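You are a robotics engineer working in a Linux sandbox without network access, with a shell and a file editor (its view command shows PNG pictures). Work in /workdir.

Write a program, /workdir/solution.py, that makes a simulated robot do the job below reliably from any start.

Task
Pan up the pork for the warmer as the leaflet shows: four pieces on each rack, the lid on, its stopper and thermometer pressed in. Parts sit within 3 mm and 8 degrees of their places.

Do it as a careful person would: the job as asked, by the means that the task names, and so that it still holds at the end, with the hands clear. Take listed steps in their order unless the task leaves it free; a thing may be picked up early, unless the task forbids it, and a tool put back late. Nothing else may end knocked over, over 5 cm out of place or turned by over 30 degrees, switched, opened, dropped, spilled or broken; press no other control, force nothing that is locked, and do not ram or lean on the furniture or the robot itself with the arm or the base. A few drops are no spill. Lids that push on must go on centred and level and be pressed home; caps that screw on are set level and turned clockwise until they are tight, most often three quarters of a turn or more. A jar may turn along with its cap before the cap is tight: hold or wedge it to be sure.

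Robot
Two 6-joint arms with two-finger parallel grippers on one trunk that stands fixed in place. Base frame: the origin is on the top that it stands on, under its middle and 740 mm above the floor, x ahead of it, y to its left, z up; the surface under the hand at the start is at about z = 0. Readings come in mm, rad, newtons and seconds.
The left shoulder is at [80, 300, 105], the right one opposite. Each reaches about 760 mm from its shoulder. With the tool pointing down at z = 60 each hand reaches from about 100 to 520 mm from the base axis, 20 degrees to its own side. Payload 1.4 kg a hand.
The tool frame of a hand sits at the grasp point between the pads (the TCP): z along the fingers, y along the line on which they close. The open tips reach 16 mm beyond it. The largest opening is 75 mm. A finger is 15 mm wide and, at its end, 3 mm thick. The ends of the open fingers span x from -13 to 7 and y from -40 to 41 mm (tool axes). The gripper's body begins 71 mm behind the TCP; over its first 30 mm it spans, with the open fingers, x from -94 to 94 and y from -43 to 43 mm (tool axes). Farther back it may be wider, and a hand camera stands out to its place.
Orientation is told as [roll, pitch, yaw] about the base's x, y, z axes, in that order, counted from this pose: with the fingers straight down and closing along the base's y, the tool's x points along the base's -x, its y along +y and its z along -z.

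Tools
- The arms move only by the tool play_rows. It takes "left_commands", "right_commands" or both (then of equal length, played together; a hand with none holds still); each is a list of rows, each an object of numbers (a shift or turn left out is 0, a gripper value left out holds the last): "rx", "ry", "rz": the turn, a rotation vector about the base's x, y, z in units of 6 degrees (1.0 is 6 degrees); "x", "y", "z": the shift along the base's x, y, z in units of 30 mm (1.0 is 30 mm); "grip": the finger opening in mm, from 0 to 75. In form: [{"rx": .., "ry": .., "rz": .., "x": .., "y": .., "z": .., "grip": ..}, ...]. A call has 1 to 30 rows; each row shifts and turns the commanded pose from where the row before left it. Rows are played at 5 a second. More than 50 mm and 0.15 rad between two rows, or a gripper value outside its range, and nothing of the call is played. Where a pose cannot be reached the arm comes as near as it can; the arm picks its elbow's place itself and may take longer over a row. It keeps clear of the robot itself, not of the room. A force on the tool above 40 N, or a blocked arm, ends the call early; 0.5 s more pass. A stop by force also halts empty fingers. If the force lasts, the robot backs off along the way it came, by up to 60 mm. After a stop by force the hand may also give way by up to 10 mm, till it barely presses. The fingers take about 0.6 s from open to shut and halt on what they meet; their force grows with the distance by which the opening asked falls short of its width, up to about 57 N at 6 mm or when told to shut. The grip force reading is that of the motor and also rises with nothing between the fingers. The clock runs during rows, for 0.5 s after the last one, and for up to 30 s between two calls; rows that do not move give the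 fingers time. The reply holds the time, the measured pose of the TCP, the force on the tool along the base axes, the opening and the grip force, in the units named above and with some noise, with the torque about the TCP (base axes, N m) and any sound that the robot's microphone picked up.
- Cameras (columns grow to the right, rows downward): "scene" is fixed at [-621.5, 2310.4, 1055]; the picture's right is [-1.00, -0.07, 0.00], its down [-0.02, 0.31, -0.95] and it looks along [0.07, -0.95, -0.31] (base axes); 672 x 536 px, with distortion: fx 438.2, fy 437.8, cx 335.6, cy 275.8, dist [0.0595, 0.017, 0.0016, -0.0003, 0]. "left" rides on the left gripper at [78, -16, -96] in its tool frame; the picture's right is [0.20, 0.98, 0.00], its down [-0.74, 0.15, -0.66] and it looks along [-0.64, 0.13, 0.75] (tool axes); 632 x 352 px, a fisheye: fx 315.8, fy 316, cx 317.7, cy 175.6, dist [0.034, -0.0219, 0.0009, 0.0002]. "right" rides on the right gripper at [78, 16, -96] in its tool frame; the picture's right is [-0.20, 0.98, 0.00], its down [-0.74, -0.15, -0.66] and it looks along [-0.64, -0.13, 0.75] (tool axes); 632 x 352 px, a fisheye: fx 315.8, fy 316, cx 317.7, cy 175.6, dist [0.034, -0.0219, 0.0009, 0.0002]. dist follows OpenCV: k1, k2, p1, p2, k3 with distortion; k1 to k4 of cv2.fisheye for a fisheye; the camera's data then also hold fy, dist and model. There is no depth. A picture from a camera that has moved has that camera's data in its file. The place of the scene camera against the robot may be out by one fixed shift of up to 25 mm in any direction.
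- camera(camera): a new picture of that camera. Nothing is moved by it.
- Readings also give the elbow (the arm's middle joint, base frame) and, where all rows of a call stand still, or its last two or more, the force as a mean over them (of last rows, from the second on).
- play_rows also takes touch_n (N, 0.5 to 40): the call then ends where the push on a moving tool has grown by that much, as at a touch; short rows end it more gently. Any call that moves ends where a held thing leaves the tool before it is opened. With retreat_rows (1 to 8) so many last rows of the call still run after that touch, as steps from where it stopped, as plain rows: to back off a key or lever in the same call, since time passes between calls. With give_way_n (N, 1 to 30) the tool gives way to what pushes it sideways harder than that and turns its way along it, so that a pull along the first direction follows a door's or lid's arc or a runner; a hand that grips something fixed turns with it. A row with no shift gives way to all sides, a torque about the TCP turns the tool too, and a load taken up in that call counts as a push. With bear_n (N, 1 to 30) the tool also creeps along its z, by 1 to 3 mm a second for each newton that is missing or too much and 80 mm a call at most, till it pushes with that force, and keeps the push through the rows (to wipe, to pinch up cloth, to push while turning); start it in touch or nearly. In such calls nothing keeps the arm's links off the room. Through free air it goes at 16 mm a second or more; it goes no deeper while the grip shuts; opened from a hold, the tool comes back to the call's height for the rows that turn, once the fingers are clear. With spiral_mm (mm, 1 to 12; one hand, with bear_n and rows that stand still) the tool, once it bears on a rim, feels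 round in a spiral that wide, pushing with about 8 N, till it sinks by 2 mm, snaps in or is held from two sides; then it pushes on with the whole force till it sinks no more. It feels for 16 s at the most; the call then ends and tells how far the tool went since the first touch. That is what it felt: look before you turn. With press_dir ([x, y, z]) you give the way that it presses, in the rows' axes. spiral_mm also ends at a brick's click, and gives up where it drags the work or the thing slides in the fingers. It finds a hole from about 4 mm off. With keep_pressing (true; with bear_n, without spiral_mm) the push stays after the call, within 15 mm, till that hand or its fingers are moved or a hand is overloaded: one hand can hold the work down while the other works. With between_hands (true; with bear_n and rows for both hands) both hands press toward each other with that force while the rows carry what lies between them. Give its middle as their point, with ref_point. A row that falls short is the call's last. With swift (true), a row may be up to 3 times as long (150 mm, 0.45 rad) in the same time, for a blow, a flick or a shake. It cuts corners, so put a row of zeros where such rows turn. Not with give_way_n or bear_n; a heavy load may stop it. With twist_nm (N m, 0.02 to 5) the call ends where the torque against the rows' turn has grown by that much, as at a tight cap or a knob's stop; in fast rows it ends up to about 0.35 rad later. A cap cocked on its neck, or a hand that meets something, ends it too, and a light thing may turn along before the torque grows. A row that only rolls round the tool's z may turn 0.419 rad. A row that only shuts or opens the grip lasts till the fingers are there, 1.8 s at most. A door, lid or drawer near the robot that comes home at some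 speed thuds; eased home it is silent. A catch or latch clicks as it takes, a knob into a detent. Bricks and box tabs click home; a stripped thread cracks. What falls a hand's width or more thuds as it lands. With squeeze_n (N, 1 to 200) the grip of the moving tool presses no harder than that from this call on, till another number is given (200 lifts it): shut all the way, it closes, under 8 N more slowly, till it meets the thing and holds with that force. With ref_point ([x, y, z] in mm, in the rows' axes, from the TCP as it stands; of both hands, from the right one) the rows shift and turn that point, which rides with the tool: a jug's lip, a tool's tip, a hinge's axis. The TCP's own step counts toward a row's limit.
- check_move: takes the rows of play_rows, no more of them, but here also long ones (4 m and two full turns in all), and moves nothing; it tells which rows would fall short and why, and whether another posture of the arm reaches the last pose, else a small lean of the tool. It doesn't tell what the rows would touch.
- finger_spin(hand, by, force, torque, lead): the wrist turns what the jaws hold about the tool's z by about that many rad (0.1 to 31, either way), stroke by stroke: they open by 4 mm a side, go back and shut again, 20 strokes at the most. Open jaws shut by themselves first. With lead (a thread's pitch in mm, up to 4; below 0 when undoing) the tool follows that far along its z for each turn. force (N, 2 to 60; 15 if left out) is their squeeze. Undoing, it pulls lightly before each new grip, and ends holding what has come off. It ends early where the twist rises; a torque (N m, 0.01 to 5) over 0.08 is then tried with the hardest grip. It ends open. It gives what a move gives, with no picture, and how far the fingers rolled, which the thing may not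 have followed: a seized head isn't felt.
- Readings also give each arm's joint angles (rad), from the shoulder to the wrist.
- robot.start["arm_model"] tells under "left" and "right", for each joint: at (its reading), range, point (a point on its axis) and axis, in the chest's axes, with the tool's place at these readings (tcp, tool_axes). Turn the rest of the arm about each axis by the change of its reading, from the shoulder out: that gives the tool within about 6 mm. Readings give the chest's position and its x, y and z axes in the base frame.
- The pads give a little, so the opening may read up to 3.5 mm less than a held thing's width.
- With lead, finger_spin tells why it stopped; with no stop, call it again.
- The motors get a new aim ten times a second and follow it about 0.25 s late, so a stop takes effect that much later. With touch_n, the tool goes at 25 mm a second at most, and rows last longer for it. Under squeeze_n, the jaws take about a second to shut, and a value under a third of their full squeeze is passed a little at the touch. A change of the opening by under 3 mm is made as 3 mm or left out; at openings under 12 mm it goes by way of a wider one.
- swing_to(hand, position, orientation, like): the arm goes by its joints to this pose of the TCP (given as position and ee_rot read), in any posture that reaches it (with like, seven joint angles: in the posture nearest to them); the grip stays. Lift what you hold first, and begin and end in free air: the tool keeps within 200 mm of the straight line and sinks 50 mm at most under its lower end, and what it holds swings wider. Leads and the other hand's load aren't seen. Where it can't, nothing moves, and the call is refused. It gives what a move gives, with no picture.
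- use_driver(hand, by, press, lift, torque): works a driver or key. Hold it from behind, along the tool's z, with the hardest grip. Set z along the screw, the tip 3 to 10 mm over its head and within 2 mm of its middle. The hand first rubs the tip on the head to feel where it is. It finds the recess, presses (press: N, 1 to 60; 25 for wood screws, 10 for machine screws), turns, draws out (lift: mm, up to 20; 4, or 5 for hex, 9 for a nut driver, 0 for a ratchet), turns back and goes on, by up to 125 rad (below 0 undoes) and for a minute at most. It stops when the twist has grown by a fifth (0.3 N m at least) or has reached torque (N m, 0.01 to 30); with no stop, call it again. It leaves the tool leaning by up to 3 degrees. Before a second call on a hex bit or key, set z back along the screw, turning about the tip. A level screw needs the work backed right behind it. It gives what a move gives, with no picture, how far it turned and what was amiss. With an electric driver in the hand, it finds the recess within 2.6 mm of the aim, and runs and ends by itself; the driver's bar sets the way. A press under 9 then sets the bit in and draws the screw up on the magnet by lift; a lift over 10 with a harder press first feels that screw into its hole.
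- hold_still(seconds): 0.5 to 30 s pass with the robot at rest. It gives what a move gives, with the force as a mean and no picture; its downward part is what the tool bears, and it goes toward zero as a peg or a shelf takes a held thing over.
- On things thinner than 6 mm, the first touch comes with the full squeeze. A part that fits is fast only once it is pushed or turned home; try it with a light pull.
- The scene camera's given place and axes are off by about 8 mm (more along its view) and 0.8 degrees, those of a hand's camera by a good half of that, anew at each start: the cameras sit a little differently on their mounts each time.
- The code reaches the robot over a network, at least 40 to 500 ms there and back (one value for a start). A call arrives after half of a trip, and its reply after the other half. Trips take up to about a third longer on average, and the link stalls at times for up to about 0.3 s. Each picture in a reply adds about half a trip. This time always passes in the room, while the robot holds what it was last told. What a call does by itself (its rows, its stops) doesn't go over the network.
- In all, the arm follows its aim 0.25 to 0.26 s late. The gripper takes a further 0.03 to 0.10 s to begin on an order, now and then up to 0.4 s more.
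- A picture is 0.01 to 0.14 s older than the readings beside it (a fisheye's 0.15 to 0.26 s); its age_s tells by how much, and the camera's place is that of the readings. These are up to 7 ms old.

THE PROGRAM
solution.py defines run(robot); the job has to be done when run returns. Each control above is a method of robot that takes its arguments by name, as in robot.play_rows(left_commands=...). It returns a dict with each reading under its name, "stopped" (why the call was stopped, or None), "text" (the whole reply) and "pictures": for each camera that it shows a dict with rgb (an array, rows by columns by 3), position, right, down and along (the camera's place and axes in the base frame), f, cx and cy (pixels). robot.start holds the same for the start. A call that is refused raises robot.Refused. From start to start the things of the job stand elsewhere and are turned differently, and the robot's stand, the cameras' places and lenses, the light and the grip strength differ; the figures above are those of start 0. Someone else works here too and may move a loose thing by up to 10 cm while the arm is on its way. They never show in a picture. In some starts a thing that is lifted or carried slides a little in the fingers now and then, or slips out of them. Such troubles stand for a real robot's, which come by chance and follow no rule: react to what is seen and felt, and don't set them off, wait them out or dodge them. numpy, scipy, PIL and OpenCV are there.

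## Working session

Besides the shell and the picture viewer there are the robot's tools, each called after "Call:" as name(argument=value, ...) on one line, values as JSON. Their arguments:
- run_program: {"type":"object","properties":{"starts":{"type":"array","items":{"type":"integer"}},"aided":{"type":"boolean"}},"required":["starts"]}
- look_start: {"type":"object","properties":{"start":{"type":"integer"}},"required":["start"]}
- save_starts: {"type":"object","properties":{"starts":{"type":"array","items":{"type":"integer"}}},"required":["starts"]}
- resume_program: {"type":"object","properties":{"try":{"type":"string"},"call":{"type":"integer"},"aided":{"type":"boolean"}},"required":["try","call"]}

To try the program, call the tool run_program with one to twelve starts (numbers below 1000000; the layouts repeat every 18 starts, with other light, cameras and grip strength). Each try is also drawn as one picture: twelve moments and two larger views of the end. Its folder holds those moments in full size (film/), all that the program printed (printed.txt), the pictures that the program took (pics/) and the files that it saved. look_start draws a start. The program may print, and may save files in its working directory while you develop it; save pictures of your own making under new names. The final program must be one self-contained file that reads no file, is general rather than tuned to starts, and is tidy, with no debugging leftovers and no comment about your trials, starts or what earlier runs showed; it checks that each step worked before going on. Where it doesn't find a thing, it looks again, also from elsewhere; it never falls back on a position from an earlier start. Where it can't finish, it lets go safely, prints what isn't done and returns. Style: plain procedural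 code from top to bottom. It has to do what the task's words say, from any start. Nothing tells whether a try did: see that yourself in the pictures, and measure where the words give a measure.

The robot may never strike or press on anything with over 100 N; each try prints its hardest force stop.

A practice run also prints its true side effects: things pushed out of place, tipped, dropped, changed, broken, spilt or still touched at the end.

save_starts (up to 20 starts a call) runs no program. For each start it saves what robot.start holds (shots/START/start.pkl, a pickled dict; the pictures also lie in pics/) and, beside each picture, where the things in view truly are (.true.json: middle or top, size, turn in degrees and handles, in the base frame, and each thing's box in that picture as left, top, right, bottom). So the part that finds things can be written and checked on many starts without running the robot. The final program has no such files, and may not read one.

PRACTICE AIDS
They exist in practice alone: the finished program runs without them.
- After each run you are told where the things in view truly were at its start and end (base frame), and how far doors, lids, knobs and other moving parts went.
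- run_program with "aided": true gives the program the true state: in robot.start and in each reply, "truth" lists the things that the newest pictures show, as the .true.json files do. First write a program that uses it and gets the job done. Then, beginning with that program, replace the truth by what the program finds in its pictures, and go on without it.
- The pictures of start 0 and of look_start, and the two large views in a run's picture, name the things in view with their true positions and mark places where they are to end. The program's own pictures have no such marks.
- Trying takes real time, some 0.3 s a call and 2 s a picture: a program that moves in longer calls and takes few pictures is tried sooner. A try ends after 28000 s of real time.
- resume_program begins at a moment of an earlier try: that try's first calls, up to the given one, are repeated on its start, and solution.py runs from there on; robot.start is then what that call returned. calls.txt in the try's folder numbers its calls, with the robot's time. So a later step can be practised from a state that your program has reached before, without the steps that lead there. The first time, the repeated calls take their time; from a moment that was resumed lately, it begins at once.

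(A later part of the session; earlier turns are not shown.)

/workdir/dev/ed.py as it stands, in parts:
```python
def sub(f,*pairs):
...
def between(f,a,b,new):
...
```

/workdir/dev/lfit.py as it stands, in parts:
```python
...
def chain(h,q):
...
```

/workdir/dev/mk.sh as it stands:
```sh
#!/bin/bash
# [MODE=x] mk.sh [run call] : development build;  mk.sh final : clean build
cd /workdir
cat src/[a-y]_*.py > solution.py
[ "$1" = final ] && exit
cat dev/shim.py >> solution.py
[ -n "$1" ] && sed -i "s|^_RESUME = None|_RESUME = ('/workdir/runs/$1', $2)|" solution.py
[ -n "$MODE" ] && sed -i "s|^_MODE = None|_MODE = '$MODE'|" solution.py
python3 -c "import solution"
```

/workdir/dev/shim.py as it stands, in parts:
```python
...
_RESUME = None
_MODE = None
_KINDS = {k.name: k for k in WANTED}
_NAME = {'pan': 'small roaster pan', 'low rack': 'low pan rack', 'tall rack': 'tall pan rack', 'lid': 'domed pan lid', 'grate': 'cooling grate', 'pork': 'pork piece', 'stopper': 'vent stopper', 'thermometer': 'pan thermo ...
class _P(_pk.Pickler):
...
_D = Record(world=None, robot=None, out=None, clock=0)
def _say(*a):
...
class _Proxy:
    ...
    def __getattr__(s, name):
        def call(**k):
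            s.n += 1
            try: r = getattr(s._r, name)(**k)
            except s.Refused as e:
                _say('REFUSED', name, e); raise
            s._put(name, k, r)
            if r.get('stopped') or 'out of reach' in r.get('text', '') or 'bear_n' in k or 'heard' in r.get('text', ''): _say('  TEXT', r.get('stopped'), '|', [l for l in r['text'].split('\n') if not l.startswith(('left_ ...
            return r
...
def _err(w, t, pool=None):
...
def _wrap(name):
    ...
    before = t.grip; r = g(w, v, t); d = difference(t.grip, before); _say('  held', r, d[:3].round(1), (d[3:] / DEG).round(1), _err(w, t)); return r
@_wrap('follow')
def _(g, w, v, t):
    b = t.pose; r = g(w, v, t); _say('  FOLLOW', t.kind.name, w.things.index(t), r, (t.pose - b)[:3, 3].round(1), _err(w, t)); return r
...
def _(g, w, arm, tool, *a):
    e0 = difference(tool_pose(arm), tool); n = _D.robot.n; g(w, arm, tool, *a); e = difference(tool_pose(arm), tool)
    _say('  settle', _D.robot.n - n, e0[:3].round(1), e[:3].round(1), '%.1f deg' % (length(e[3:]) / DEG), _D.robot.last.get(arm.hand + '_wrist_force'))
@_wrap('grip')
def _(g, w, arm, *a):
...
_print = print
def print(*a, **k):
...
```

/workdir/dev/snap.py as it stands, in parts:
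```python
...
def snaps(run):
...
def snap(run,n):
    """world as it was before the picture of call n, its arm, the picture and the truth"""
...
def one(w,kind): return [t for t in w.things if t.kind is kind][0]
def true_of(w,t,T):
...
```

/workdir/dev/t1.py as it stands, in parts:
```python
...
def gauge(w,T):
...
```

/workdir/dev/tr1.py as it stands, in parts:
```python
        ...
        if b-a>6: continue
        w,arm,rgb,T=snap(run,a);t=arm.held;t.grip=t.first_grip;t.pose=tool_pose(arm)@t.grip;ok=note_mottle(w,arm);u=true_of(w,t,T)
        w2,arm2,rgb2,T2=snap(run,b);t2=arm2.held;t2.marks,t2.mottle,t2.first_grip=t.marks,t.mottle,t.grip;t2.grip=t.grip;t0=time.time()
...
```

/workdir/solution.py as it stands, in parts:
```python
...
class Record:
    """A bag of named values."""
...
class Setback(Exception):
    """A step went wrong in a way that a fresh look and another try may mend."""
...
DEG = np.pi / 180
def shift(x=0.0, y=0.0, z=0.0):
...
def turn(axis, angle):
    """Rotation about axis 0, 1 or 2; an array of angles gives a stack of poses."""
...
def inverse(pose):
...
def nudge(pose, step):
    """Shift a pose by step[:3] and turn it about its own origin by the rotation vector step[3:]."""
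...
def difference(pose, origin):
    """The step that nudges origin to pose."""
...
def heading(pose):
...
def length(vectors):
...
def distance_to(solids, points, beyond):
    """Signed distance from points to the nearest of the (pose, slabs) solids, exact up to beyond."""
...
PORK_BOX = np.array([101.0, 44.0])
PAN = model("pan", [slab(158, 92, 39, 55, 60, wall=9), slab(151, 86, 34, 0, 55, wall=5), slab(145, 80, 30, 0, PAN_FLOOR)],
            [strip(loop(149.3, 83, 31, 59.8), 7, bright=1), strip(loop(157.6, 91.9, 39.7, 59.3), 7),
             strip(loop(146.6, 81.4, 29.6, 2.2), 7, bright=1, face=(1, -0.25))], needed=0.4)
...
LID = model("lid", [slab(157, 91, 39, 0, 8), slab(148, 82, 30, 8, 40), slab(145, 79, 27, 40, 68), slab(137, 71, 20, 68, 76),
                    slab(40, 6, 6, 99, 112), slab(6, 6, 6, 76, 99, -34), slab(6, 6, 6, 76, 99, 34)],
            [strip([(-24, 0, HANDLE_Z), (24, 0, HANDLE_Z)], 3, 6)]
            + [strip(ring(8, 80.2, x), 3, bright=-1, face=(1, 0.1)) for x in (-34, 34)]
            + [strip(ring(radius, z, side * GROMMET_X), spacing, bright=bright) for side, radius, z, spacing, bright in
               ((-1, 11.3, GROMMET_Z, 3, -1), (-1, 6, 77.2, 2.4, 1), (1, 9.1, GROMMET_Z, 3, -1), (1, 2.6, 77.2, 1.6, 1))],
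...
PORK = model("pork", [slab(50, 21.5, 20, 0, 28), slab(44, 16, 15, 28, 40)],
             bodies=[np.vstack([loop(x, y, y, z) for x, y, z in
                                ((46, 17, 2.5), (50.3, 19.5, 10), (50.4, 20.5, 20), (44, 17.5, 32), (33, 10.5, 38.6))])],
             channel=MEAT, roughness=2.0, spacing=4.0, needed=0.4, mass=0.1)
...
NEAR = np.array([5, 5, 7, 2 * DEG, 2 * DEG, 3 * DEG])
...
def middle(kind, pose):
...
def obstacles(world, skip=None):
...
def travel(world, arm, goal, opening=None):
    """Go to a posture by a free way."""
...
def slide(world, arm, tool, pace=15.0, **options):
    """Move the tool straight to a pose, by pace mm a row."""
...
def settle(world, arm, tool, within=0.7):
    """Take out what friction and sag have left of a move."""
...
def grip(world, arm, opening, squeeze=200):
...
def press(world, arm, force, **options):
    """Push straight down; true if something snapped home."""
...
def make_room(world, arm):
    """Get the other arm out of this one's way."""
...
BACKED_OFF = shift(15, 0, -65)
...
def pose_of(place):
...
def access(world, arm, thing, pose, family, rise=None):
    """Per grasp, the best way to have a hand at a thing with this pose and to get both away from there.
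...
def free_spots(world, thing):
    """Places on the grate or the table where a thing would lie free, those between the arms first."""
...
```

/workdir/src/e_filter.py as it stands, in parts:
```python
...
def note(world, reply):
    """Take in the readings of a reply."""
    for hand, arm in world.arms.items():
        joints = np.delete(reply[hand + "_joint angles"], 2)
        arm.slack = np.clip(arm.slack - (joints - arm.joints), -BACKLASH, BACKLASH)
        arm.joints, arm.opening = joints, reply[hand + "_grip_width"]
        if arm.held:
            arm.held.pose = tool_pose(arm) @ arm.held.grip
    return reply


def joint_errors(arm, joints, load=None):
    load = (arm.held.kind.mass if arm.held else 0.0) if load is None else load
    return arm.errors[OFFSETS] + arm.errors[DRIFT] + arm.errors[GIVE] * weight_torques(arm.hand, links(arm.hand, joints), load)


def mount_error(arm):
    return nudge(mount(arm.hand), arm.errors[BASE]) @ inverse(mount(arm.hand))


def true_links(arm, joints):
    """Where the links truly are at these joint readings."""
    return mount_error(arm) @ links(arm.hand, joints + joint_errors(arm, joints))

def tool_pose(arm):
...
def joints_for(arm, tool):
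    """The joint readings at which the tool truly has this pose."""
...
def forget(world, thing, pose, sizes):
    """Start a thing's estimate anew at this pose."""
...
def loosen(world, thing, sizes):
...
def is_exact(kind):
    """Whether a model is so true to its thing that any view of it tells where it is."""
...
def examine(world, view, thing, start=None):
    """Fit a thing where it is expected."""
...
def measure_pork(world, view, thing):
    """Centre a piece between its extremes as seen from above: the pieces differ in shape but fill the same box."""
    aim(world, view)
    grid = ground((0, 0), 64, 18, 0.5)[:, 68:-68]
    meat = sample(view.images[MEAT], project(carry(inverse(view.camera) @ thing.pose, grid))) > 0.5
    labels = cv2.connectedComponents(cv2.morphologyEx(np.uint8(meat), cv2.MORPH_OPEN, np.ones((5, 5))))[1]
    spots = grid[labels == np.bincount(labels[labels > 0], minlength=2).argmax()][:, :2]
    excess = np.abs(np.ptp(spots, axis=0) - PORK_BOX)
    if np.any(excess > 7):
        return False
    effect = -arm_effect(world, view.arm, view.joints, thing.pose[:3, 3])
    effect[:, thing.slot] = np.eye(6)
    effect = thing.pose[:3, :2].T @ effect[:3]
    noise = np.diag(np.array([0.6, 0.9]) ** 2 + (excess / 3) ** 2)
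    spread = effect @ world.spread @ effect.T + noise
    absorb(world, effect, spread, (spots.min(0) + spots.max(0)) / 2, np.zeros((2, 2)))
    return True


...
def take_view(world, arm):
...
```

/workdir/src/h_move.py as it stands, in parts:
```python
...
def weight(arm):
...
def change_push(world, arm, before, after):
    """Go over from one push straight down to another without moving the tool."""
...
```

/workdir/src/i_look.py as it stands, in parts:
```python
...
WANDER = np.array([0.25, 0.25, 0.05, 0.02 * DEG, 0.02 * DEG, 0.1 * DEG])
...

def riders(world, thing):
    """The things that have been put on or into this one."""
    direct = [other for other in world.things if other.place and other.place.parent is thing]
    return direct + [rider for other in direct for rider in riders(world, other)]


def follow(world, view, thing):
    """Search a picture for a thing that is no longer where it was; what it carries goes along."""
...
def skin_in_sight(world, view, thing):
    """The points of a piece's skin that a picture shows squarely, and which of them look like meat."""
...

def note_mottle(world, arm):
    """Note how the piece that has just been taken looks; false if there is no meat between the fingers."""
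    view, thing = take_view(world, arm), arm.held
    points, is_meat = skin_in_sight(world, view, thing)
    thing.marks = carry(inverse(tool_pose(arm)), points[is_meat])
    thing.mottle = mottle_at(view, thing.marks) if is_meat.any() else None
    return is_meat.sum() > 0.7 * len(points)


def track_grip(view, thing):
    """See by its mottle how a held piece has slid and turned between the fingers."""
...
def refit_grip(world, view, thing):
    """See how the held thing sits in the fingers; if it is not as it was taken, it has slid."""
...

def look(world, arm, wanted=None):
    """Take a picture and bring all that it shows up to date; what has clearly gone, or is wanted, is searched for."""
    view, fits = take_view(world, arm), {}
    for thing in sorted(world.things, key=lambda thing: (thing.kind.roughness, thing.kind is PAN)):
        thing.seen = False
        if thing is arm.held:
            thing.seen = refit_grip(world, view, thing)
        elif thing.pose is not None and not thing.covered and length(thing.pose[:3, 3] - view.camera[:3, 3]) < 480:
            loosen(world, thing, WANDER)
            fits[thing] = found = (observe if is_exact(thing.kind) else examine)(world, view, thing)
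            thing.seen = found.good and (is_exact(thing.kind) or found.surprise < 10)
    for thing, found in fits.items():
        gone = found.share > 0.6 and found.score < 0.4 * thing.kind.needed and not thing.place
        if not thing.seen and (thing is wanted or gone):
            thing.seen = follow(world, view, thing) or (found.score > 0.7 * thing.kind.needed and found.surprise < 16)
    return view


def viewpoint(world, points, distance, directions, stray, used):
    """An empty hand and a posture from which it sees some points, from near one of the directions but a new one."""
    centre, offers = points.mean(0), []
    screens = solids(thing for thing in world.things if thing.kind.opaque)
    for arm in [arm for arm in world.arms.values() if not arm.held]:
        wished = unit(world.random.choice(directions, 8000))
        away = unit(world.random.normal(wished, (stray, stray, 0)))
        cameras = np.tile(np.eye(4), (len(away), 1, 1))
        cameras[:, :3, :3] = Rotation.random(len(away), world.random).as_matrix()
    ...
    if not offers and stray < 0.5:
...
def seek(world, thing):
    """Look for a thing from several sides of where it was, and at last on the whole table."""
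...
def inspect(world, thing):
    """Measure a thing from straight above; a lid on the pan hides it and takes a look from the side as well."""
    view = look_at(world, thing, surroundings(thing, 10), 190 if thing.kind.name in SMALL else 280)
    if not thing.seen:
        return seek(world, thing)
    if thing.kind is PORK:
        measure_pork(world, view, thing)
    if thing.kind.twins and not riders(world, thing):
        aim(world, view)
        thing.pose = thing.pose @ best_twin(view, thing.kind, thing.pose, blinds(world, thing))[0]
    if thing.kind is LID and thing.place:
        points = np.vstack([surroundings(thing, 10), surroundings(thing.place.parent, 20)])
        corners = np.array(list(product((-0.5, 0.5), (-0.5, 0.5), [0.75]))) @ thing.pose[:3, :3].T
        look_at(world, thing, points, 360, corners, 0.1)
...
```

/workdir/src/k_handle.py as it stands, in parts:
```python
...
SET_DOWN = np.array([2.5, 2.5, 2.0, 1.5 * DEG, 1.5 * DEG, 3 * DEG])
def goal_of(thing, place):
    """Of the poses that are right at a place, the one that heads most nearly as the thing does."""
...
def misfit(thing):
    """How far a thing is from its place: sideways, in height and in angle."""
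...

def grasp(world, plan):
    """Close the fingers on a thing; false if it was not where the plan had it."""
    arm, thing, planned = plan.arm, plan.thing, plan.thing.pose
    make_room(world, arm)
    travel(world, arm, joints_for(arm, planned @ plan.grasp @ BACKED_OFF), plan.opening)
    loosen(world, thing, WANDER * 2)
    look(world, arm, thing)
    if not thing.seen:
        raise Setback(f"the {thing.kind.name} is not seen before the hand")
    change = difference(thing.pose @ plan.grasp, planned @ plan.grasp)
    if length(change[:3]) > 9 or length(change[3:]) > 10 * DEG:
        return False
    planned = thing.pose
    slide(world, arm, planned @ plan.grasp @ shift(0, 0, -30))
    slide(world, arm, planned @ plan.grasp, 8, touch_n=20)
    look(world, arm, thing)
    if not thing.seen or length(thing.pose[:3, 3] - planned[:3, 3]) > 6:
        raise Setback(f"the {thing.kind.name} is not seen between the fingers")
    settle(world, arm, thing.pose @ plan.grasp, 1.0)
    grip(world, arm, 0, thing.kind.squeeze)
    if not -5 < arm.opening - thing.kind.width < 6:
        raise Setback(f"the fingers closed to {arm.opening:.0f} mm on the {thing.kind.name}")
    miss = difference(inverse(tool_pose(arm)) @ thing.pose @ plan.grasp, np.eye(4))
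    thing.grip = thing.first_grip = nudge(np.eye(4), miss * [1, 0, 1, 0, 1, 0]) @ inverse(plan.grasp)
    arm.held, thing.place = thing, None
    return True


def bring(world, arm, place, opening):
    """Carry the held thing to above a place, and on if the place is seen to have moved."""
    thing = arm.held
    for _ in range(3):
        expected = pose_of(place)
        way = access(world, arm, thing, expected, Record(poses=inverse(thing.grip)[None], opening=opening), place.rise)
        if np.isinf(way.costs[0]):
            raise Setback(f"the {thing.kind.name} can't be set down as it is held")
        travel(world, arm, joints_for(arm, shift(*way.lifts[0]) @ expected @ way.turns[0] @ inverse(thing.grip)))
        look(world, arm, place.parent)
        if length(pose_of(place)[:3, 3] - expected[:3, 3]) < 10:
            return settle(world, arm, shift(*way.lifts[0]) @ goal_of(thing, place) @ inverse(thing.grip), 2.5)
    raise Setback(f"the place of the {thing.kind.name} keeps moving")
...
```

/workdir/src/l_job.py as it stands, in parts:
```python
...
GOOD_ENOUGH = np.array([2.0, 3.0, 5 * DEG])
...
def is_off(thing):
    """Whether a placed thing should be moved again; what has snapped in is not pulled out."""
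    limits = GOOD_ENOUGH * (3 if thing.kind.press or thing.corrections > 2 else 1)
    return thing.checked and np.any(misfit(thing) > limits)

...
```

```bash
cd /workdir; cat > /tmp/e3.py <<'E'
import sys; sys.path.insert(0,'/workdir/dev')
from ed import *
between('i_look.py','def look(','def viewpoint(','''def verify(world, view, thing):
    """Whether a picture shows a thing where it is expected, and whether it shows clearly that it has gone."""
    if thing.kind is PORK:
        _, is_meat = skin_in_sight(world, view, thing)
        return is_meat.sum() > 0.75 * len(is_meat), is_meat.sum() < 0.4 * len(is_meat)
    found = (observe if is_exact(thing.kind) else examine)(world, view, thing)
    return found.good, found.share > 0.6 and found.score < 0.4 * thing.kind.needed


def look(world, arm, wanted=None):
    """Take a picture and bring all that it shows up to date; what has clearly gone, or is wanted, is searched for."""
    view, lost = take_view(world, arm), []
    for thing in sorted(world.things, key=lambda thing: (thing.kind.roughness, thing.kind is PAN)):
        thing.seen = False
        if thing is arm.held:
            thing.seen = track_grip(view, thing) if thing.kind is PORK else refit_grip(world, view, thing)
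        elif thing.pose is not None and not thing.covered and length(thing.pose[:3, 3] - view.camera[:3, 3]) < 480:
            loosen(world, thing, WANDER)
            thing.seen, gone = verify(world, view, thing)
            if (gone and not thing.place) or (thing is wanted and not thing.seen and thing.kind is not PORK):
                lost.append(thing)
    for thing in lost:
        thing.seen = follow(world, view, thing)
        thing.checked = False
    return view


''')
sub('i_look.py',('''def riders(world, thing):
    """The things that have been put on or into this one."""
    direct = [other for other in world.things if other.place and other.place.parent is thing]
    return direct + [rider for other in direct for rider in riders(world, other)]


''',''),
('''    if not thing.seen:
        return seek(world, thing)
    if thing.kind is PORK:
        measure_pork(world, view, thing)
''','''    if thing.kind is PORK:
        found = examine(world, view, thing)
        thing.seen = (found.good and found.surprise < 10) or follow(world, view, thing) or thing.seen
    if not thing.seen:
        return seek(world, thing)
    if thing.kind is PORK:
        measure_pork(world, view, thing)
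'''))
sub('e_filter.py',('''        if arm.held:
            arm.held.pose = tool_pose(arm) @ arm.held.grip
    return reply
''','''        if arm.held:
            move(world, arm.held, tool_pose(arm) @ arm.held.grip)
    return reply


def riders(world, thing):
    """The things that have been put on or into this one."""
    direct = [other for other in world.things if other.place and other.place.parent is thing]
    return direct + [rider for other in direct for rider in riders(world, other)]


def move(world, thing, pose):
    """Give a thing a new pose; what it carries goes along."""
    change = pose @ inverse(thing.pose)
    for moved in [thing, *riders(world, thing)]:
        moved.pose = change @ moved.pose
'''),
('''    excess = np.abs(np.ptp(spots, axis=0) - PORK_BOX)
    if np.any(excess > 7):
        return False
''','''    if len(spots) == 0:
        return False
    excess = np.abs(np.ptp(spots, axis=0) - PORK_BOX)
'''),('(excess / 3) ** 2','(excess / 3) ** 2 + (excess / 4) ** 4'))
between('k_handle.py','def grasp(','',r'''def grasp(world, plan):
    """Close the fingers on a thing and take up its weight; false if it was not where the plan had it."""
    arm, thing, planned = plan.arm, plan.thing, plan.thing.pose
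    kind = thing.kind
    make_room(world, arm)
    travel(world, arm, joints_for(arm, planned @ plan.grasp @ BACKED_OFF), plan.opening)
    loosen(world, thing, WANDER * 2)
    look(world, arm, thing)
    if not thing.seen:
        raise Setback(f"the {kind.name} is not seen before the hand")
    change = difference(thing.pose @ plan.grasp, planned @ plan.grasp)
    if not thing.checked or length(change[:3]) > 9 or length(change[3:]) > 10 * DEG:
        return False
    slide(world, arm, thing.pose @ plan.grasp @ shift(0, 0, -30))
    slide(world, arm, thing.pose @ plan.grasp, 8, touch_n=20)
    if is_exact(kind):
        look(world, arm)
    if not thing.checked or not settle(world, arm, thing.pose @ plan.grasp, 1.0):
        raise Setback(f"the fingers did not get round the {kind.name}")
    grip(world, arm, 0, kind.squeeze)
    if not -5 < arm.opening - kind.width < 6:
        raise Setback(f"the fingers closed to {arm.opening:.0f} mm on the {kind.name}")
    miss = difference(inverse(tool_pose(arm)) @ thing.pose @ plan.grasp, np.eye(4))
    thing.grip = thing.first_grip = nudge(np.eye(4), miss * [1, 0, 1, 0, 1, 0]) @ inverse(plan.grasp)
    move(world, thing, tool_pose(arm) @ thing.grip)
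    if kind is PORK and not note_mottle(world, arm, thing):
        raise Setback("the pork is not seen between the fingers")
    arm.held, thing.place = thing, None
    change_push(world, arm, weight(arm), 0)
    return True


def bring(world, arm, place, opening):
    """Carry the held thing to above a place, and on if the place is seen to have moved."""
    thing = arm.held
    for _ in range(3):
        expected = pose_of(place)
        way = access(world, arm, thing, expected, Record(poses=inverse(thing.grip)[None], opening=opening), place.rise)
        if np.isinf(way.costs[0]):
            raise Setback(f"the {thing.kind.name} can't be set down as it is held")
        travel(world, arm, joints_for(arm, shift(*way.lifts[0]) @ expected @ way.turns[0] @ inverse(thing.grip)))
        look(world, arm, place.parent if place.parent and place.parent.kind in (PAN, LID) else None)
        if length(pose_of(place)[:3, 3] - expected[:3, 3]) < 10:
            return settle(world, arm, shift(*way.lifts[0]) @ goal_of(thing, place) @ inverse(thing.grip), 2.5)
    raise Setback(f"the place of the {thing.kind.name} keeps moving")


def lower(world, arm, place):
    """Lower the held thing onto a place, or press it in."""
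    thing, kind = arm.held, arm.held.kind

    def tool_at(height):
        return shift(z=height) @ goal_of(thing, place) @ inverse(thing.grip)

    slide(world, arm, tool_at(kind.engages), 10, touch_n=20)
    look(world, arm)
    if not settle(world, arm, tool_at(kind.engages)):
        raise Setback(f"the {kind.name} meets something above its place")
    slide(world, arm, tool_at(1), 5)
    if not (kind.press and place.parent):
        settle(world, arm, tool_at(1))
    elif thing.pose[2, 3] - pose_of(place)[2, 3] > 14:
        raise Setback(f"the {kind.name} missed its hole")
    elif not press(world, arm, kind.press):
        raise Setback(f"the {kind.name} did not snap in")


def back_off(world, arm):
    """Draw the hand back from its work, as far as the arm can."""
    tool = tool_pose(arm)
    with suppress(Setback):
        slide(world, arm, tool @ shift(0, 0, -25), 10)
        slide(world, arm, tool @ BACKED_OFF)


def release(world, arm, place, opening):
    """Give off the weight of the held thing at a place, let go, draw back and look at it."""
    change_push(world, arm, 0, weight(arm))
    thing, arm.held = arm.held, None
    forget(world, thing, shift(*thing.pose[:2, 3], pose_of(place)[2, 3]) @ turn(2, heading(thing.pose)), SET_DOWN)
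    thing.place = place if place.parent else None
    grip(world, arm, opening)
    back_off(world, arm)
    look(world, arm, thing)


def still_holds(world, arm):
    note(world, world.robot.hold_still(seconds=0.5))
    return arm.held and -5 < arm.opening - arm.held.kind.width < 6


def set_down(world, plan, close_by):
    """Put the held thing at its place or, if that fails, at some free spot."""
    arm, thing = plan.arm, plan.thing
    for place in chain([plan.place] * 3, islice(free_spots(world, thing), 30)):
        before = tool_pose(arm)
        try:
            if not close_by:
                bring(world, arm, place, plan.opening)
            lower(world, arm, place)
        except Setback as setback:
            print("setback:", setback)
            close_by = False
            if not still_holds(world, arm):
                raise
            if length((tool_pose(arm) - before)[:3, 3]) > 3:
                arm.failures.append(tool_pose(arm))
                with suppress(Setback):
                    slide(world, arm, shift(z=30) @ tool_pose(arm))
        else:
            return release(world, arm, place, plan.opening)
    raise Setback(f"no spot for the {thing.kind.name}")


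def carry_out(world, plan):
    """Take a thing to a place; one that is nearly there is only lifted a little."""
    arm, thing = plan.arm, plan.thing
    close_by = thing.place is plan.place and np.all(misfit(thing) < (10, 8, 12 * DEG))
    if grasp(world, plan):
        thing.corrections += close_by
        if not close_by:
            slide(world, arm, shift(*plan.lift) @ tool_pose(arm), 12)
        set_down(world, plan, close_by)
        if not thing.seen:
            inspect(world, thing)


def touch_down(world, arm):
    """Lower the hand until what it holds rests on something."""
    with suppress(Setback):
        while settle(world, arm, shift(z=-12) @ tool_pose(arm), 4):
            pass


def recover(world, plan):
    """Let go after a setback, draw the hand back and find the thing again."""
    arm, thing = plan.arm, plan.thing
    arm.failures.append(tool_pose(arm))
    if arm.held:
        if still_holds(world, arm):
            touch_down(world, arm)
        arm.held = None
        forget(world, thing, shift(*thing.pose[:2, 3]) @ turn(2, heading(thing.pose)), NEAR)
    if thing.pose is not None:
        with suppress(Setback):
            grip(world, arm, plan.opening)
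        if distance_to(obstacles(world), tool_pose(arm)[None, :3, 3], 30)[0] < 30:
            back_off(world, arm)
        loosen(world, thing, SET_DOWN)
        inspect(world, thing)


''')
sub('i_look.py',('''def note_mottle(world, arm):
    """Note how the piece that has just been taken looks; false if there is no meat between the fingers."""
    view, thing = take_view(world, arm), arm.held
''','''def note_mottle(world, arm, thing):
    """Note how the piece that has just been taken looks; false if there is no meat between the fingers."""
    view = take_view(world, arm)
'''),('return is_meat.sum() > 0.7 * len(points)','return is_meat.sum() > 0.5 * len(points)'))
sub('l_job.py',('''    limits = GOOD_ENOUGH * (3 if thing.kind.press or thing.corrections > 2 else 1)
    return thing.checked and np.any(misfit(thing) > limits)''','''    limits = GOOD_ENOUGH * (3 if thing.corrections > 2 else 1)
    return thing.checked and not thing.kind.press and np.any(misfit(thing) > limits)'''))
sub('/workdir/dev/shim.py',("'bear_n' in k or ",""),
("            s.n += 1\n","            s.n += 1\n            if _D.clock > _CAP: _say('CAP'); _print('dev cap'); raise SystemExit\n"),
("_MODE = None\n","_MODE = None\n_CAP = 1500\n"),
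("e0 = difference(tool_pose(arm), tool); n = _D.robot.n; g(w, arm, tool, *a); e","e0 = difference(tool_pose(arm), tool); n = _D.robot.n; r = g(w, arm, tool, *a); e"),
("    _say('  settle', _D.robot.n - n, e0[:3].round(1), e[:3].round(1), '%.1f deg' % (length(e[3:]) / DEG), _D.robot.last.get(arm.hand + '_wrist_force'))\n",
 "    _say('  settle', _D.robot.n - n, '' if r else 'BLOCKED', e0[:3].round(1), e[:3].round(1), '%.1f deg' % (length(e[3:]) / DEG), _D.robot.last.get(arm.hand + '_wrist_force')); return r\n"),
("@_wrap('follow')\n","""@_wrap('track_grip')
def _(g, v, t):
    r = g(v, t); d = difference(t.grip @ inverse(t.first_grip), np.eye(4)); _say('  track', r, '%.2f' % t.match, d[[0, 2]].round(1), round(d[4] / DEG), _err(_D.world, t)); return r
@_wrap('note_mottle')
def _(g, w, arm, t):
    r = g(w, arm, t); _say('  mottle', r, len(t.marks), _err(w, t)); return r
@_wrap('press')
def _(g, w, arm, *a):
    t = arm.held; p = t.pose; n = _D.robot.n; r = g(w, arm, *a); _say('PRESS', r, 'calls', _D.robot.n - n, 'from z %.1f' % p[2, 3], 'moved', (t.pose - p)[:3, 3].round(1)); return r
@_wrap('change_push')
def _(g, w, arm, *a):
    p = tool_pose(arm); g(w, arm, *a); _say('  push', np.round(a, 1), (tool_pose(arm) - p)[:3, 3].round(1))
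@_wrap('follow')
"""))
E
python3 /tmp/e3.py; sed -i 's/^\[ -n "\$MODE" \]/[ -n "$CAP" ] \&\& sed -i "s|^_CAP = .*|_CAP = $CAP|" solution.py\n&/' dev/mk.sh; sed -i 's/ok=note_mottle(w,arm)/ok=note_mottle(w,arm,t)/' dev/tr1.py; MODE=lid CAP=420 dev/mk.sh; cat > dev/cv1.py <<'E'
# meat cover at looks
import sys,re,time; sys.path.insert(0,'dev')
from snap import *
R=[]
for run in sys.argv[1:]:
    for n in list(snaps(run))[:110]:
        w,arm,rgb,T=snap(run,n);v=None
        for t in w.things:
            if t.kind is PORK and t.pose is not None and t is not arm.held and not t.covered:
                v=v or take_view(w,arm);d=length(t.pose[:3,3]-v.camera[:3,3]);u=true_of(w,t,T)
                if d<480 and u:
                    p,m=skin_in_sight(w,v,t);e=length(middle(t.kind,w.gauge@t.pose)-u['centre'])
                    if len(m) and e<6: R.append((m.mean(),d,run[9:],n,w.things.index(t),len(m),round(e),t.place is not None))
near=[r for r in R if r[1]<200];far=[r for r in R if r[1]>=200]
for S in (near,far):
    print(len(S),np.percentile([r[0] for r in S],[0,1,5,10,50]));print([(round(r[0],2),round(r[1]),*r[2:]) for r in sorted(S)[:8]])
E
OMP_NUM_THREADS=1 python3 dev/cv1.py 009_start2 009_start8 009_start13 009_start5
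```

```text
190 [0.63 0.64 0.81 0.85 0.93]
[(np.float64(0.63), 145, '8', 338, 9, 162, 2, False), (np.float64(0.64), 146, '8', 329, 9, 203, 2, False), (np.float64(0.64), 146, '13', 530, 14, 412, 1, False), (np.float64(0.72), 165, '5', 467, 12, 408, 4, True), (np.float64(0.73), 168, '8', 512, 13, 495, 2, True), (np.float64(0.76), 150, '8', 347, 9, 204, 2, False), (np.float64(0.78), 200, '2', 322, 12, 372, 1, False), (np.float64(0.78), 110, '13', 428, 14, 132, 1, False)]
664 [0.53 0.65 0.81 0.85 0.96]
[(np.float64(0.53), 317, '13', 88, 12, 339, 3, False), (np.float64(0.62), 252, '5', 286, 11, 169, 3, True), (np.float64(0.62), 456, '8', 326, 10, 157, 3, True), (np.float64(0.64), 231, '5', 479, 12, 428, 4, True), (np.float64(0.64), 285, '13', 330, 7, 283, 1, True), (np.float64(0.64), 279, '13', 77, 12, 95, 3, False), (np.float64(0.64), 246, '2', 299, 10, 154, 2, True), (np.float64(0.66), 209, '8', 335, 9, 222, 2, False)]
```

```bash
cd /workdir; sed -i 's/is_meat.sum() > 0.75 \* len(is_meat)/is_meat.sum() > 0.6 * len(is_meat)/' src/i_look.py; MODE=lid CAP=400 dev/mk.sh
```

```text
(no output)
```

Call:
run_program(starts=[0,1,3,4,5,7,10,13,15,16], aided=true)

```text
start 0: the program ran to its end; ended at 401 s after 158 calls; force stops 0; side effects: none; picture: runs/010_start0/film.png
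truly, at the start (base frame, mm): small roaster pan middle [322.0, 311.0, 30.0], turned 178.0 degrees; low pan rack middle [93.0, 589.0, 21.0], turned 66.0 degrees; tall pan rack middle [427.0, 593.0, 47.0], turned -95.0 degrees; pork piece middle [273.0, 111.0, 20.0], turned 32.0 degrees; pork piece middle [232.0, -60.0, 38.0], turned 20.0 degrees; pork piece middle [328.0, -310.0, 20.0], turned 170.0 degrees; pork piece middle [406.0, -16.0, 38.0], turned 124.0 degrees; pork piece middle [630.0, -56.0, 20.0], turned 136.0 degrees; pork piece middle [469.0, -287.0, 29.0], turned -88.0 degrees; pork piece middle [219.0, -235.0, 38.0], turned -117.0 degrees; pork piece middle [535.0, -161.0, 20.0], turned -12.0 degrees; domed pan lid middle [635.0, 196.0, 57.0], turned 81.0 degrees; vent stopper middle [394.0, -203.0, 33.0], turned 7.0 degrees; pan thermometer middle [537.0, -70.0, 23.0], turned -90.0 degrees; cooling grate middle [342.0, -100.0, 9.0], turned -90.0 degrees; leaflet middle [648.0, 627.0, 133.0], turned -87.0 degrees
truly, at the end (base frame, mm): small roaster pan middle [322.0, 310.0, 30.0], turned 178.0 degrees; low pan rack middle [93.0, 589.0, 21.0], turned 66.0 degrees; tall pan rack middle [427.0, 593.0, 47.0], turned -95.0 degrees; pork piece middle [232.0, -60.0, 38.0], turned 20.0 degrees; pork piece middle [328.0, -310.0, 20.0], turned 170.0 degrees; pork piece middle [406.0, -16.0, 38.0], turned 124.0 degrees; pork piece middle [630.0, -56.0, 20.0], turned 136.0 degrees; pork piece middle [469.0, -287.0, 29.0], turned -88.0 degrees; pork piece middle [535.0, -161.0, 20.0], turned -12.0 degrees; domed pan lid middle [320.0, 308.0, 112.0], turned 178.0 degrees; vent stopper middle [393.0, 305.0, 140.0], turned 65.0 degrees; pan thermometer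 middle [537.0, -70.0, 23.0], turned -90.0 degrees

start 1: the program ran to its end; ended at 356 s after 230 calls; force stops 0; side effects: none; picture: runs/010_start1/film.png
truly, at the start (base frame, mm): small roaster pan middle [317.0, 250.0, 30.0], turned -90.0 degrees; low pan rack middle [176.0, 571.0, 21.0], turned 155.0 degrees; tall pan rack middle [437.0, 587.0, 47.0], turned -88.0 degrees; pork piece middle [180.0, 18.0, 20.0], turned -90.0 degrees; pork piece middle [274.0, -62.0, 38.0], turned -4.0 degrees; pork piece middle [401.0, -198.0, 38.0], turned -146.0 degrees; pork piece middle [231.0, -313.0, 22.0], turned -23.0 degrees; pork piece middle [385.0, 43.0, 38.0], turned -17.0 degrees; pork piece middle [634.0, 5.0, 20.0], turned -145.0 degrees; pork piece middle [397.0, -99.0, 38.0], turned 9.0 degrees; pork piece middle [359.0, -311.0, 20.0], turned -96.0 degrees; domed pan lid middle [596.0, 309.0, 57.0], turned -179.0 degrees; vent stopper middle [507.0, -172.0, 15.0], turned -7.0 degrees; pan thermometer middle [572.0, 112.0, 19.0], turned 47.0 degrees; cooling grate middle [342.0, -100.0, 9.0], turned -90.0 degrees; leaflet middle [631.0, 645.0, 133.0], turned -91.0 degrees
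truly, at the end (base frame, mm): small roaster pan middle [317.0, 250.0, 30.0], turned -90.0 degrees; low pan rack middle [176.0, 571.0, 21.0], turned 155.0 degrees; tall pan rack middle [437.0, 587.0, 47.0], turned -88.0 degrees; pork piece middle [180.0, 18.0, 20.0], turned -90.0 degrees; pork piece middle [401.0, -198.0, 38.0], turned -146.0 degrees; pork piece middle [231.0, -313.0, 22.0], turned -23.0 degrees; pork piece middle [385.0, 43.0, 38.0], turned -17.0 degrees; pork piece middle [634.0, 5.0, 20.0], turned -145.0 degrees; pork piece middle [397.0, -99.0, 38.0], turned 9.0 degrees; pork piece middle [359.0, -311.0, 20.0], turned -96.0 degrees; domed pan lid middle [315.0, 250.0, 112.0], turned 90.0 degrees; pan thermometer middle [572.0, 112.0, 19.0], turned 47.0 degrees

start 3: the program ran to its end; ended at 281 s after 163 calls; force stops 0; side effects: none; picture: runs/010_start3/film.png
truly, at the start (base frame, mm): small roaster pan middle [335.0, 254.0, 30.0], turned -91.0 degrees; low pan rack middle [180.0, 555.0, 21.0], turned -176.0 degrees; tall pan rack middle [432.0, 616.0, 47.0], turned -91.0 degrees; pork piece middle [304.0, -1.0, 38.0], turned -45.0 degrees; pork piece middle [255.0, -124.0, 38.0], turned 53.0 degrees; pork piece middle [268.0, -290.0, 20.0], turned 174.0 degrees; pork piece middle [274.0, -214.0, 38.0], turned -2.0 degrees; pork piece middle [409.0, -304.0, 20.0], turned -9.0 degrees; pork piece middle [410.0, -138.0, 38.0], turned 0.0 degrees; pork piece middle [534.0, -223.0, 20.0], turned 132.0 degrees; domed pan lid middle [549.0, 248.0, 57.0], turned -86.0 degrees; vent stopper middle [411.0, 36.0, 33.0], turned -29.0 degrees; pan thermometer middle [719.0, -25.0, 19.0], turned -122.0 degrees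; cooling grate middle [342.0, -100.0, 9.0], turned -90.0 degrees; leaflet middle [663.0, 645.0, 133.0], turned -91.0 degrees
truly, at the end (base frame, mm): small roaster pan middle [336.0, 253.0, 30.0], turned -91.0 degrees; low pan rack middle [180.0, 555.0, 21.0], turned -176.0 degrees; tall pan rack middle [432.0, 616.0, 47.0], turned -91.0 degrees; pork piece middle [304.0, -1.0, 38.0], turned -45.0 degrees; pork piece middle [255.0, -124.0, 38.0], turned 53.0 degrees; pork piece middle [274.0, -214.0, 38.0], turned -2.0 degrees; pork piece middle [409.0, -304.0, 20.0], turned -9.0 degrees; domed pan lid middle [338.0, 255.0, 112.0], turned -91.0 degrees; vent stopper middle [339.0, 328.0, 140.0], turned -41.0 degrees; pan thermometer middle [719.0, -25.0, 19.0], turned -122.0 degrees

start 4: the program ran to its end; ended at 400 s after 189 calls; force stops 0; side effects: none; picture: runs/010_start4/film.png
truly, at the start (base frame, mm): small roaster pan middle [318.0, 266.0, 30.0], turned -92.0 degrees; low pan rack middle [205.0, 690.0, 21.0], turned -110.0 degrees; tall pan rack middle [432.0, 593.0, 47.0], turned -82.0 degrees; pork piece middle [256.0, 10.0, 38.0], turned 9.0 degrees; pork piece middle [264.0, -65.0, 38.0], turned 2.0 degrees; pork piece middle [158.0, -42.0, 20.0], turned -90.0 degrees; pork piece middle [253.0, -211.0, 38.0], turned -179.0 degrees; pork piece middle [391.0, 25.0, 38.0], turned 3.0 degrees; pork piece middle [399.0, -51.0, 38.0], turned 10.0 degrees; pork piece middle [419.0, -156.0, 38.0], turned 151.0 degrees; pork piece middle [385.0, -306.0, 20.0], turned -8.0 degrees; domed pan lid middle [534.0, 250.0, 57.0], turned -93.0 degrees; vent stopper middle [612.0, 28.0, 15.0], turned -97.0 degrees; pan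 thermometer middle [660.0, -154.0, 19.0], turned -102.0 degrees; cooling grate middle [335.0, -96.0, 9.0], turned -84.0 degrees; leaflet middle [661.0, 640.0, 133.0], turned -90.0 degrees
truly, at the end (base frame, mm): small roaster pan middle [318.0, 266.0, 30.0], turned -92.0 degrees; low pan rack middle [205.0, 690.0, 21.0], turned -110.0 degrees; tall pan rack middle [432.0, 593.0, 47.0], turned -82.0 degrees; pork piece middle [256.0, 10.0, 38.0], turned 9.0 degrees; pork piece middle [264.0, -65.0, 38.0], turned 2.0 degrees; pork piece middle [253.0, -211.0, 38.0], turned -179.0 degrees; pork piece middle [391.0, 25.0, 38.0], turned 3.0 degrees; pork piece middle [399.0, -51.0, 38.0], turned 10.0 degrees; pork piece middle [419.0, -156.0, 38.0], turned 151.0 degrees; pork piece middle [385.0, -306.0, 20.0], turned -8.0 degrees; domed pan lid middle [318.0, 268.0, 112.0], turned -91.0 degrees; vent stopper middle [320.0, 342.0, 140.0], turned -92.0 degrees; pan thermometer middle [660.0, -154.0, 19.0], turned -102.0 degrees; cooling grate middle [335.0, -96.0, 9.0], turned -84.0 degrees
dev cap

start 5: the program ran to its end; ended at 403 s after 235 calls; force stops 0; side effects: none; picture: runs/010_start5/film.png
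truly, at the start (base frame, mm): small roaster pan middle [317.0, 250.0, 30.0], turned -90.0 degrees; low pan rack middle [105.0, 583.0, 21.0], turned -137.0 degrees; tall pan rack middle [425.0, 565.0, 47.0], turned -88.0 degrees; pork piece middle [181.0, 221.0, 20.0], turned -94.0 degrees; pork piece middle [179.0, -59.0, 30.0], turned 9.0 degrees; pork piece middle [185.0, -155.0, 29.0], turned -132.0 degrees; pork piece middle [250.0, -289.0, 20.0], turned 176.0 degrees; pork piece middle [394.0, 19.0, 38.0], turned -113.0 degrees; pork piece middle [448.0, -157.0, 38.0], turned 103.0 degrees; pork piece middle [275.0, 37.0, 38.0], turned 175.0 degrees; pork piece middle [538.0, -198.0, 20.0], turned -87.0 degrees; domed pan lid middle [542.0, 253.0, 57.0], turned -90.0 degrees; vent stopper middle [379.0, -218.0, 33.0], turned 10.0 degrees; pan thermometer middle [544.0, 45.0, 19.0], turned -158.0 degrees; cooling grate middle [342.0, -100.0, 9.0], turned -90.0 degrees; leaflet middle [660.0, 642.0, 133.0], turned -88.0 degrees
truly, at the end (base frame, mm): small roaster pan middle [317.0, 250.0, 30.0], turned -90.0 degrees; low pan rack middle [105.0, 583.0, 21.0], turned -137.0 degrees; tall pan rack middle [425.0, 565.0, 47.0], turned -88.0 degrees; pork piece middle [179.0, -59.0, 30.0], turned 9.0 degrees; pork piece middle [185.0, -155.0, 29.0], turned -132.0 degrees; pork piece middle [394.0, 19.0, 38.0], turned -113.0 degrees; pork piece middle [448.0, -157.0, 38.0], turned 103.0 degrees; pork piece middle [538.0, -198.0, 20.0], turned -87.0 degrees; domed pan lid middle [316.0, 249.0, 112.0], turned -89.0 degrees; vent stopper middle [314.0, 322.0, 140.0], turned 51.0 degrees; pan thermometer middle [544.0, 45.0, 19.0], turned -158.0 degrees; cooling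 grate middle [342.0, -100.0, 9.0], turned -90.0 degrees
dev cap

start 7: the program ran to its end; ended at 109 s after 43 calls; force stops 0; side effects: none; picture: runs/010_start7/film.png
truly, at the start (base frame, mm): small roaster pan middle [328.0, 248.0, 30.0], turned -90.0 degrees; low pan rack middle [150.0, 534.0, 21.0], turned -24.0 degrees; tall pan rack middle [462.0, 580.0, 47.0], turned 85.0 degrees; pork piece middle [174.0, 61.0, 20.0], turned -106.0 degrees; pork piece middle [233.0, -293.0, 20.0], turned 174.0 degrees; pork piece middle [573.0, -158.0, 20.0], turned -176.0 degrees; pork piece middle [274.0, -214.0, 38.0], turned -2.0 degrees; pork piece middle [525.0, 64.0, 22.0], turned 1.0 degrees; pork piece middle [410.0, -62.0, 38.0], turned 4.0 degrees; pork piece middle [237.0, -109.0, 38.0], turned -138.0 degrees; pork piece middle [459.0, -186.0, 38.0], turned 51.0 degrees; domed pan lid middle [613.0, 174.0, 57.0], turned 1.0 degrees; vent stopper middle [588.0, -56.0, 15.0], turned -167.0 degrees; pan thermometer middle [327.0, -293.0, 19.0], turned -173.0 degrees; cooling grate middle [342.0, -100.0, 9.0], turned -90.0 degrees; leaflet middle [661.0, 640.0, 133.0], turned -90.0 degrees
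truly, at the end (base frame, mm): small roaster pan middle [328.0, 248.0, 30.0], turned -90.0 degrees; low pan rack middle [150.0, 534.0, 21.0], turned -24.0 degrees; tall pan rack middle [462.0, 580.0, 47.0], turned 85.0 degrees; pork piece middle [174.0, 61.0, 20.0], turned -106.0 degrees; pork piece middle [233.0, -293.0, 20.0], turned 174.0 degrees; pork piece middle [573.0, -158.0, 20.0], turned -176.0 degrees; pork piece middle [274.0, -214.0, 38.0], turned -2.0 degrees; pork piece middle [525.0, 64.0, 22.0], turned 1.0 degrees; pork piece middle [410.0, -62.0, 38.0], turned 4.0 degrees; pork piece middle [237.0, -109.0, 38.0], turned -138.0 degrees; pork piece middle [459.0, -186.0, 38.0], turned 51.0 degrees; domed pan lid middle [613.0, 174.0, 57.0], turned 1.0 degrees; vent stopper middle [588.0, -56.0, 15.0], turned -167.0 degrees

start 10: the program ran to its end; ended at 401 s after 215 calls; force stops 0; side effects: none; picture: runs/010_start10/film.png
truly, at the start (base frame, mm): small roaster pan middle [243.0, 173.0, 30.0], turned 93.0 degrees; low pan rack middle [118.0, 561.0, 21.0], turned -135.0 degrees; tall pan rack middle [437.0, 485.0, 47.0], turned -90.0 degrees; pork piece middle [531.0, -279.0, 20.0], turned 155.0 degrees; pork piece middle [303.0, -409.0, 20.0], turned -45.0 degrees; pork piece middle [164.0, -228.0, 24.0], turned 56.0 degrees; pork piece middle [410.0, -86.0, 38.0], turned -3.0 degrees; pork piece middle [410.0, -162.0, 38.0], turned 4.0 degrees; pork piece middle [387.0, -274.0, 38.0], turned -91.0 degrees; pork piece middle [429.0, -393.0, 20.0], turned 43.0 degrees; domed pan lid middle [560.0, 108.0, 57.0], turned 15.0 degrees; vent stopper middle [630.0, -116.0, 15.0], turned -165.0 degrees; pan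 thermometer middle [616.0, -177.0, 19.0], turned 132.0 degrees; cooling grate middle [342.0, -200.0, 9.0], turned -90.0 degrees; leaflet middle [636.0, 493.0, 133.0], turned -93.0 degrees
truly, at the end (base frame, mm): small roaster pan middle [243.0, 173.0, 30.0], turned 93.0 degrees; low pan rack middle [118.0, 561.0, 21.0], turned -135.0 degrees; tall pan rack middle [437.0, 485.0, 47.0], turned -90.0 degrees; pork piece middle [268.0, 0.0, 22.0], turned -179.0 degrees; pork piece middle [531.0, -279.0, 20.0], turned 155.0 degrees; pork piece middle [303.0, -409.0, 20.0], turned -45.0 degrees; pork piece middle [410.0, -86.0, 38.0], turned -3.0 degrees; pork piece middle [410.0, -162.0, 38.0], turned 4.0 degrees; pork piece middle [387.0, -274.0, 38.0], turned -91.0 degrees; pork piece middle [429.0, -393.0, 20.0], turned 43.0 degrees; domed pan lid middle [244.0, 172.0, 112.0], turned -87.0 degrees; vent stopper middle [241.0, 246.0, 140.0], turned -53.0 degrees; pan thermometer middle [616.0, -177.0, 19.0], turned 132.0 degrees; cooling grate middle [342.0, -200.0, 9.0], turned -90.0 degrees
dev cap

start 13: the program ran to its end; ended at 403 s after 216 calls; force stops 0; side effects: none; picture: runs/010_start13/film.png
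truly, at the start (base frame, mm): small roaster pan middle [272.0, 167.0, 30.0], turned -89.0 degrees; low pan rack middle [94.0, 482.0, 21.0], turned 161.0 degrees; tall pan rack middle [386.0, 520.0, 47.0], turned -87.0 degrees; pork piece middle [208.0, -63.0, 38.0], turned 6.0 degrees; pork piece middle [130.0, 104.0, 20.0], turned 102.0 degrees; pork piece middle [236.0, -184.0, 38.0], turned 21.0 degrees; pork piece middle [370.0, -162.0, 38.0], turned 0.0 degrees; pork piece middle [375.0, -72.0, 38.0], turned -178.0 degrees; pork piece middle [487.0, -251.0, 20.0], turned 167.0 degrees; pork piece middle [383.0, -397.0, 20.0], turned 176.0 degrees; pork piece middle [326.0, -296.0, 38.0], turned -108.0 degrees; domed pan lid middle [497.0, 126.0, 57.0], turned -90.0 degrees; vent stopper middle [395.0, -304.0, 33.0], turned -90.0 degrees; pan thermometer middle [654.0, -22.0, 19.0], turned 39.0 degrees; cooling grate middle [292.0, -200.0, 9.0], turned -90.0 degrees; leaflet middle [596.0, 536.0, 133.0], turned -90.0 degrees
truly, at the end (base frame, mm): small roaster pan middle [272.0, 167.0, 30.0], turned -89.0 degrees; low pan rack middle [94.0, 482.0, 21.0], turned 161.0 degrees; tall pan rack middle [386.0, 520.0, 47.0], turned -87.0 degrees; pork piece middle [208.0, -63.0, 38.0], turned 6.0 degrees; pork piece middle [130.0, 104.0, 20.0], turned 102.0 degrees; pork piece middle [236.0, -184.0, 38.0], turned 21.0 degrees; pork piece middle [370.0, -162.0, 38.0], turned 0.0 degrees; pork piece middle [375.0, -72.0, 38.0], turned -178.0 degrees; pork piece middle [487.0, -251.0, 20.0], turned 167.0 degrees; pork piece middle [383.0, -397.0, 20.0], turned 176.0 degrees; pork piece middle [326.0, -296.0, 38.0], turned -108.0 degrees; domed pan lid middle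 [272.0, 167.0, 112.0], turned -89.0 degrees; vent stopper middle [270.0, 241.0, 140.0], turned 71.0 degrees; pan thermometer middle [654.0, -22.0, 19.0], turned 39.0 degrees; cooling grate middle [292.0, -200.0, 9.0], turned -90.0 degrees
dev cap

start 15: the program ran to its end; ended at 295 s after 159 calls; force stops 0; side effects: none; picture: runs/010_start15/film.png
truly, at the start (base frame, mm): small roaster pan middle [319.0, 239.0, 30.0], turned -90.0 degrees; low pan rack middle [115.0, 566.0, 21.0], turned 30.0 degrees; tall pan rack middle [432.0, 610.0, 47.0], turned -87.0 degrees; pork piece middle [176.0, -33.0, 38.0], turned -5.0 degrees; pork piece middle [580.0, -172.0, 20.0], turned 54.0 degrees; pork piece middle [229.0, -262.0, 32.0], turned 76.0 degrees; pork piece middle [138.0, 39.0, 31.0], turned -9.0 degrees; pork piece middle [361.0, 20.0, 38.0], turned -4.0 degrees; pork piece middle [359.0, -56.0, 38.0], turned 3.0 degrees; pork piece middle [357.0, -132.0, 38.0], turned -1.0 degrees; pork piece middle [381.0, -310.0, 20.0], turned 121.0 degrees; domed pan lid middle [563.0, 234.0, 57.0], turned -93.0 degrees; vent stopper middle [322.0, -193.0, 33.0], turned 84.0 degrees; pan thermometer middle [537.0, -70.0, 23.0], turned -90.0 degrees; cooling grate middle [290.0, -92.0, 9.0], turned -91.0 degrees; leaflet middle [664.0, 640.0, 133.0], turned -90.0 degrees
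truly, at the end (base frame, mm): small roaster pan middle [318.0, 239.0, 30.0], turned -90.0 degrees; low pan rack middle [115.0, 566.0, 21.0], turned 30.0 degrees; tall pan rack middle [432.0, 610.0, 47.0], turned -87.0 degrees; pork piece middle [176.0, -33.0, 38.0], turned -5.0 degrees; pork piece middle [580.0, -172.0, 20.0], turned 54.0 degrees; pork piece middle [229.0, -262.0, 32.0], turned 76.0 degrees; pork piece middle [138.0, 39.0, 31.0], turned -9.0 degrees; pork piece middle [361.0, 20.0, 38.0], turned -4.0 degrees; pork piece middle [359.0, -56.0, 38.0], turned 3.0 degrees; pork piece middle [357.0, -132.0, 38.0], turned -1.0 degrees; domed pan lid middle [318.0, 241.0, 112.0], turned -90.0 degrees; pan thermometer middle [318.0, 167.0, 131.0], turned -110.0 degrees

start 16: the program ran to its end; ended at 406 s after 227 calls; force stops 0; side effects: none; picture: runs/010_start16/film.png
truly, at the start (base frame, mm): small roaster pan middle [287.0, 252.0, 30.0], turned -89.0 degrees; low pan rack middle [186.0, 634.0, 21.0], turned 88.0 degrees; tall pan rack middle [430.0, 612.0, 47.0], turned -86.0 degrees; pork piece middle [120.0, -76.0, 20.0], turned -68.0 degrees; pork piece middle [216.0, -90.0, 38.0], turned -121.0 degrees; pork piece middle [487.0, -204.0, 20.0], turned 135.0 degrees; pork piece middle [219.0, -190.0, 38.0], turned 12.0 degrees; pork piece middle [352.0, 15.0, 38.0], turned 2.0 degrees; pork piece middle [359.0, -61.0, 38.0], turned 9.0 degrees; pork piece middle [395.0, -235.0, 38.0], turned -96.0 degrees; pork piece middle [260.0, -304.0, 22.0], turned 14.0 degrees; domed pan lid middle [594.0, 246.0, 57.0], turned 155.0 degrees; vent stopper middle [634.0, -79.0, 15.0], turned 127.0 degrees; pan thermometer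 middle [618.0, 14.0, 19.0], turned 59.0 degrees; cooling grate middle [295.0, -105.0, 9.0], turned -85.0 degrees; leaflet middle [640.0, 629.0, 133.0], turned -88.0 degrees
truly, at the end (base frame, mm): small roaster pan middle [287.0, 252.0, 30.0], turned -89.0 degrees; low pan rack middle [186.0, 634.0, 21.0], turned 88.0 degrees; tall pan rack middle [430.0, 612.0, 47.0], turned -86.0 degrees; pork piece middle [120.0, -76.0, 20.0], turned -68.0 degrees; pork piece middle [216.0, -90.0, 38.0], turned -121.0 degrees; pork piece middle [487.0, -204.0, 20.0], turned 135.0 degrees; pork piece middle [219.0, -190.0, 38.0], turned 12.0 degrees; pork piece middle [352.0, 15.0, 38.0], turned 2.0 degrees; pork piece middle [359.0, -61.0, 38.0], turned 9.0 degrees; pork piece middle [395.0, -235.0, 38.0], turned -96.0 degrees; pork piece middle [260.0, -304.0, 22.0], turned 14.0 degrees; domed pan lid middle [285.0, 250.0, 112.0], turned 91.0 degrees; vent stopper middle [286.0, 176.0, 140.0], turned 137.0 degrees; pan thermometer middle [618.0, 14.0, 19.0], turned 59.0 degrees; cooling grate middle [295.0, -105.0, 9.0], turned -85.0 degrees
dev cap
```

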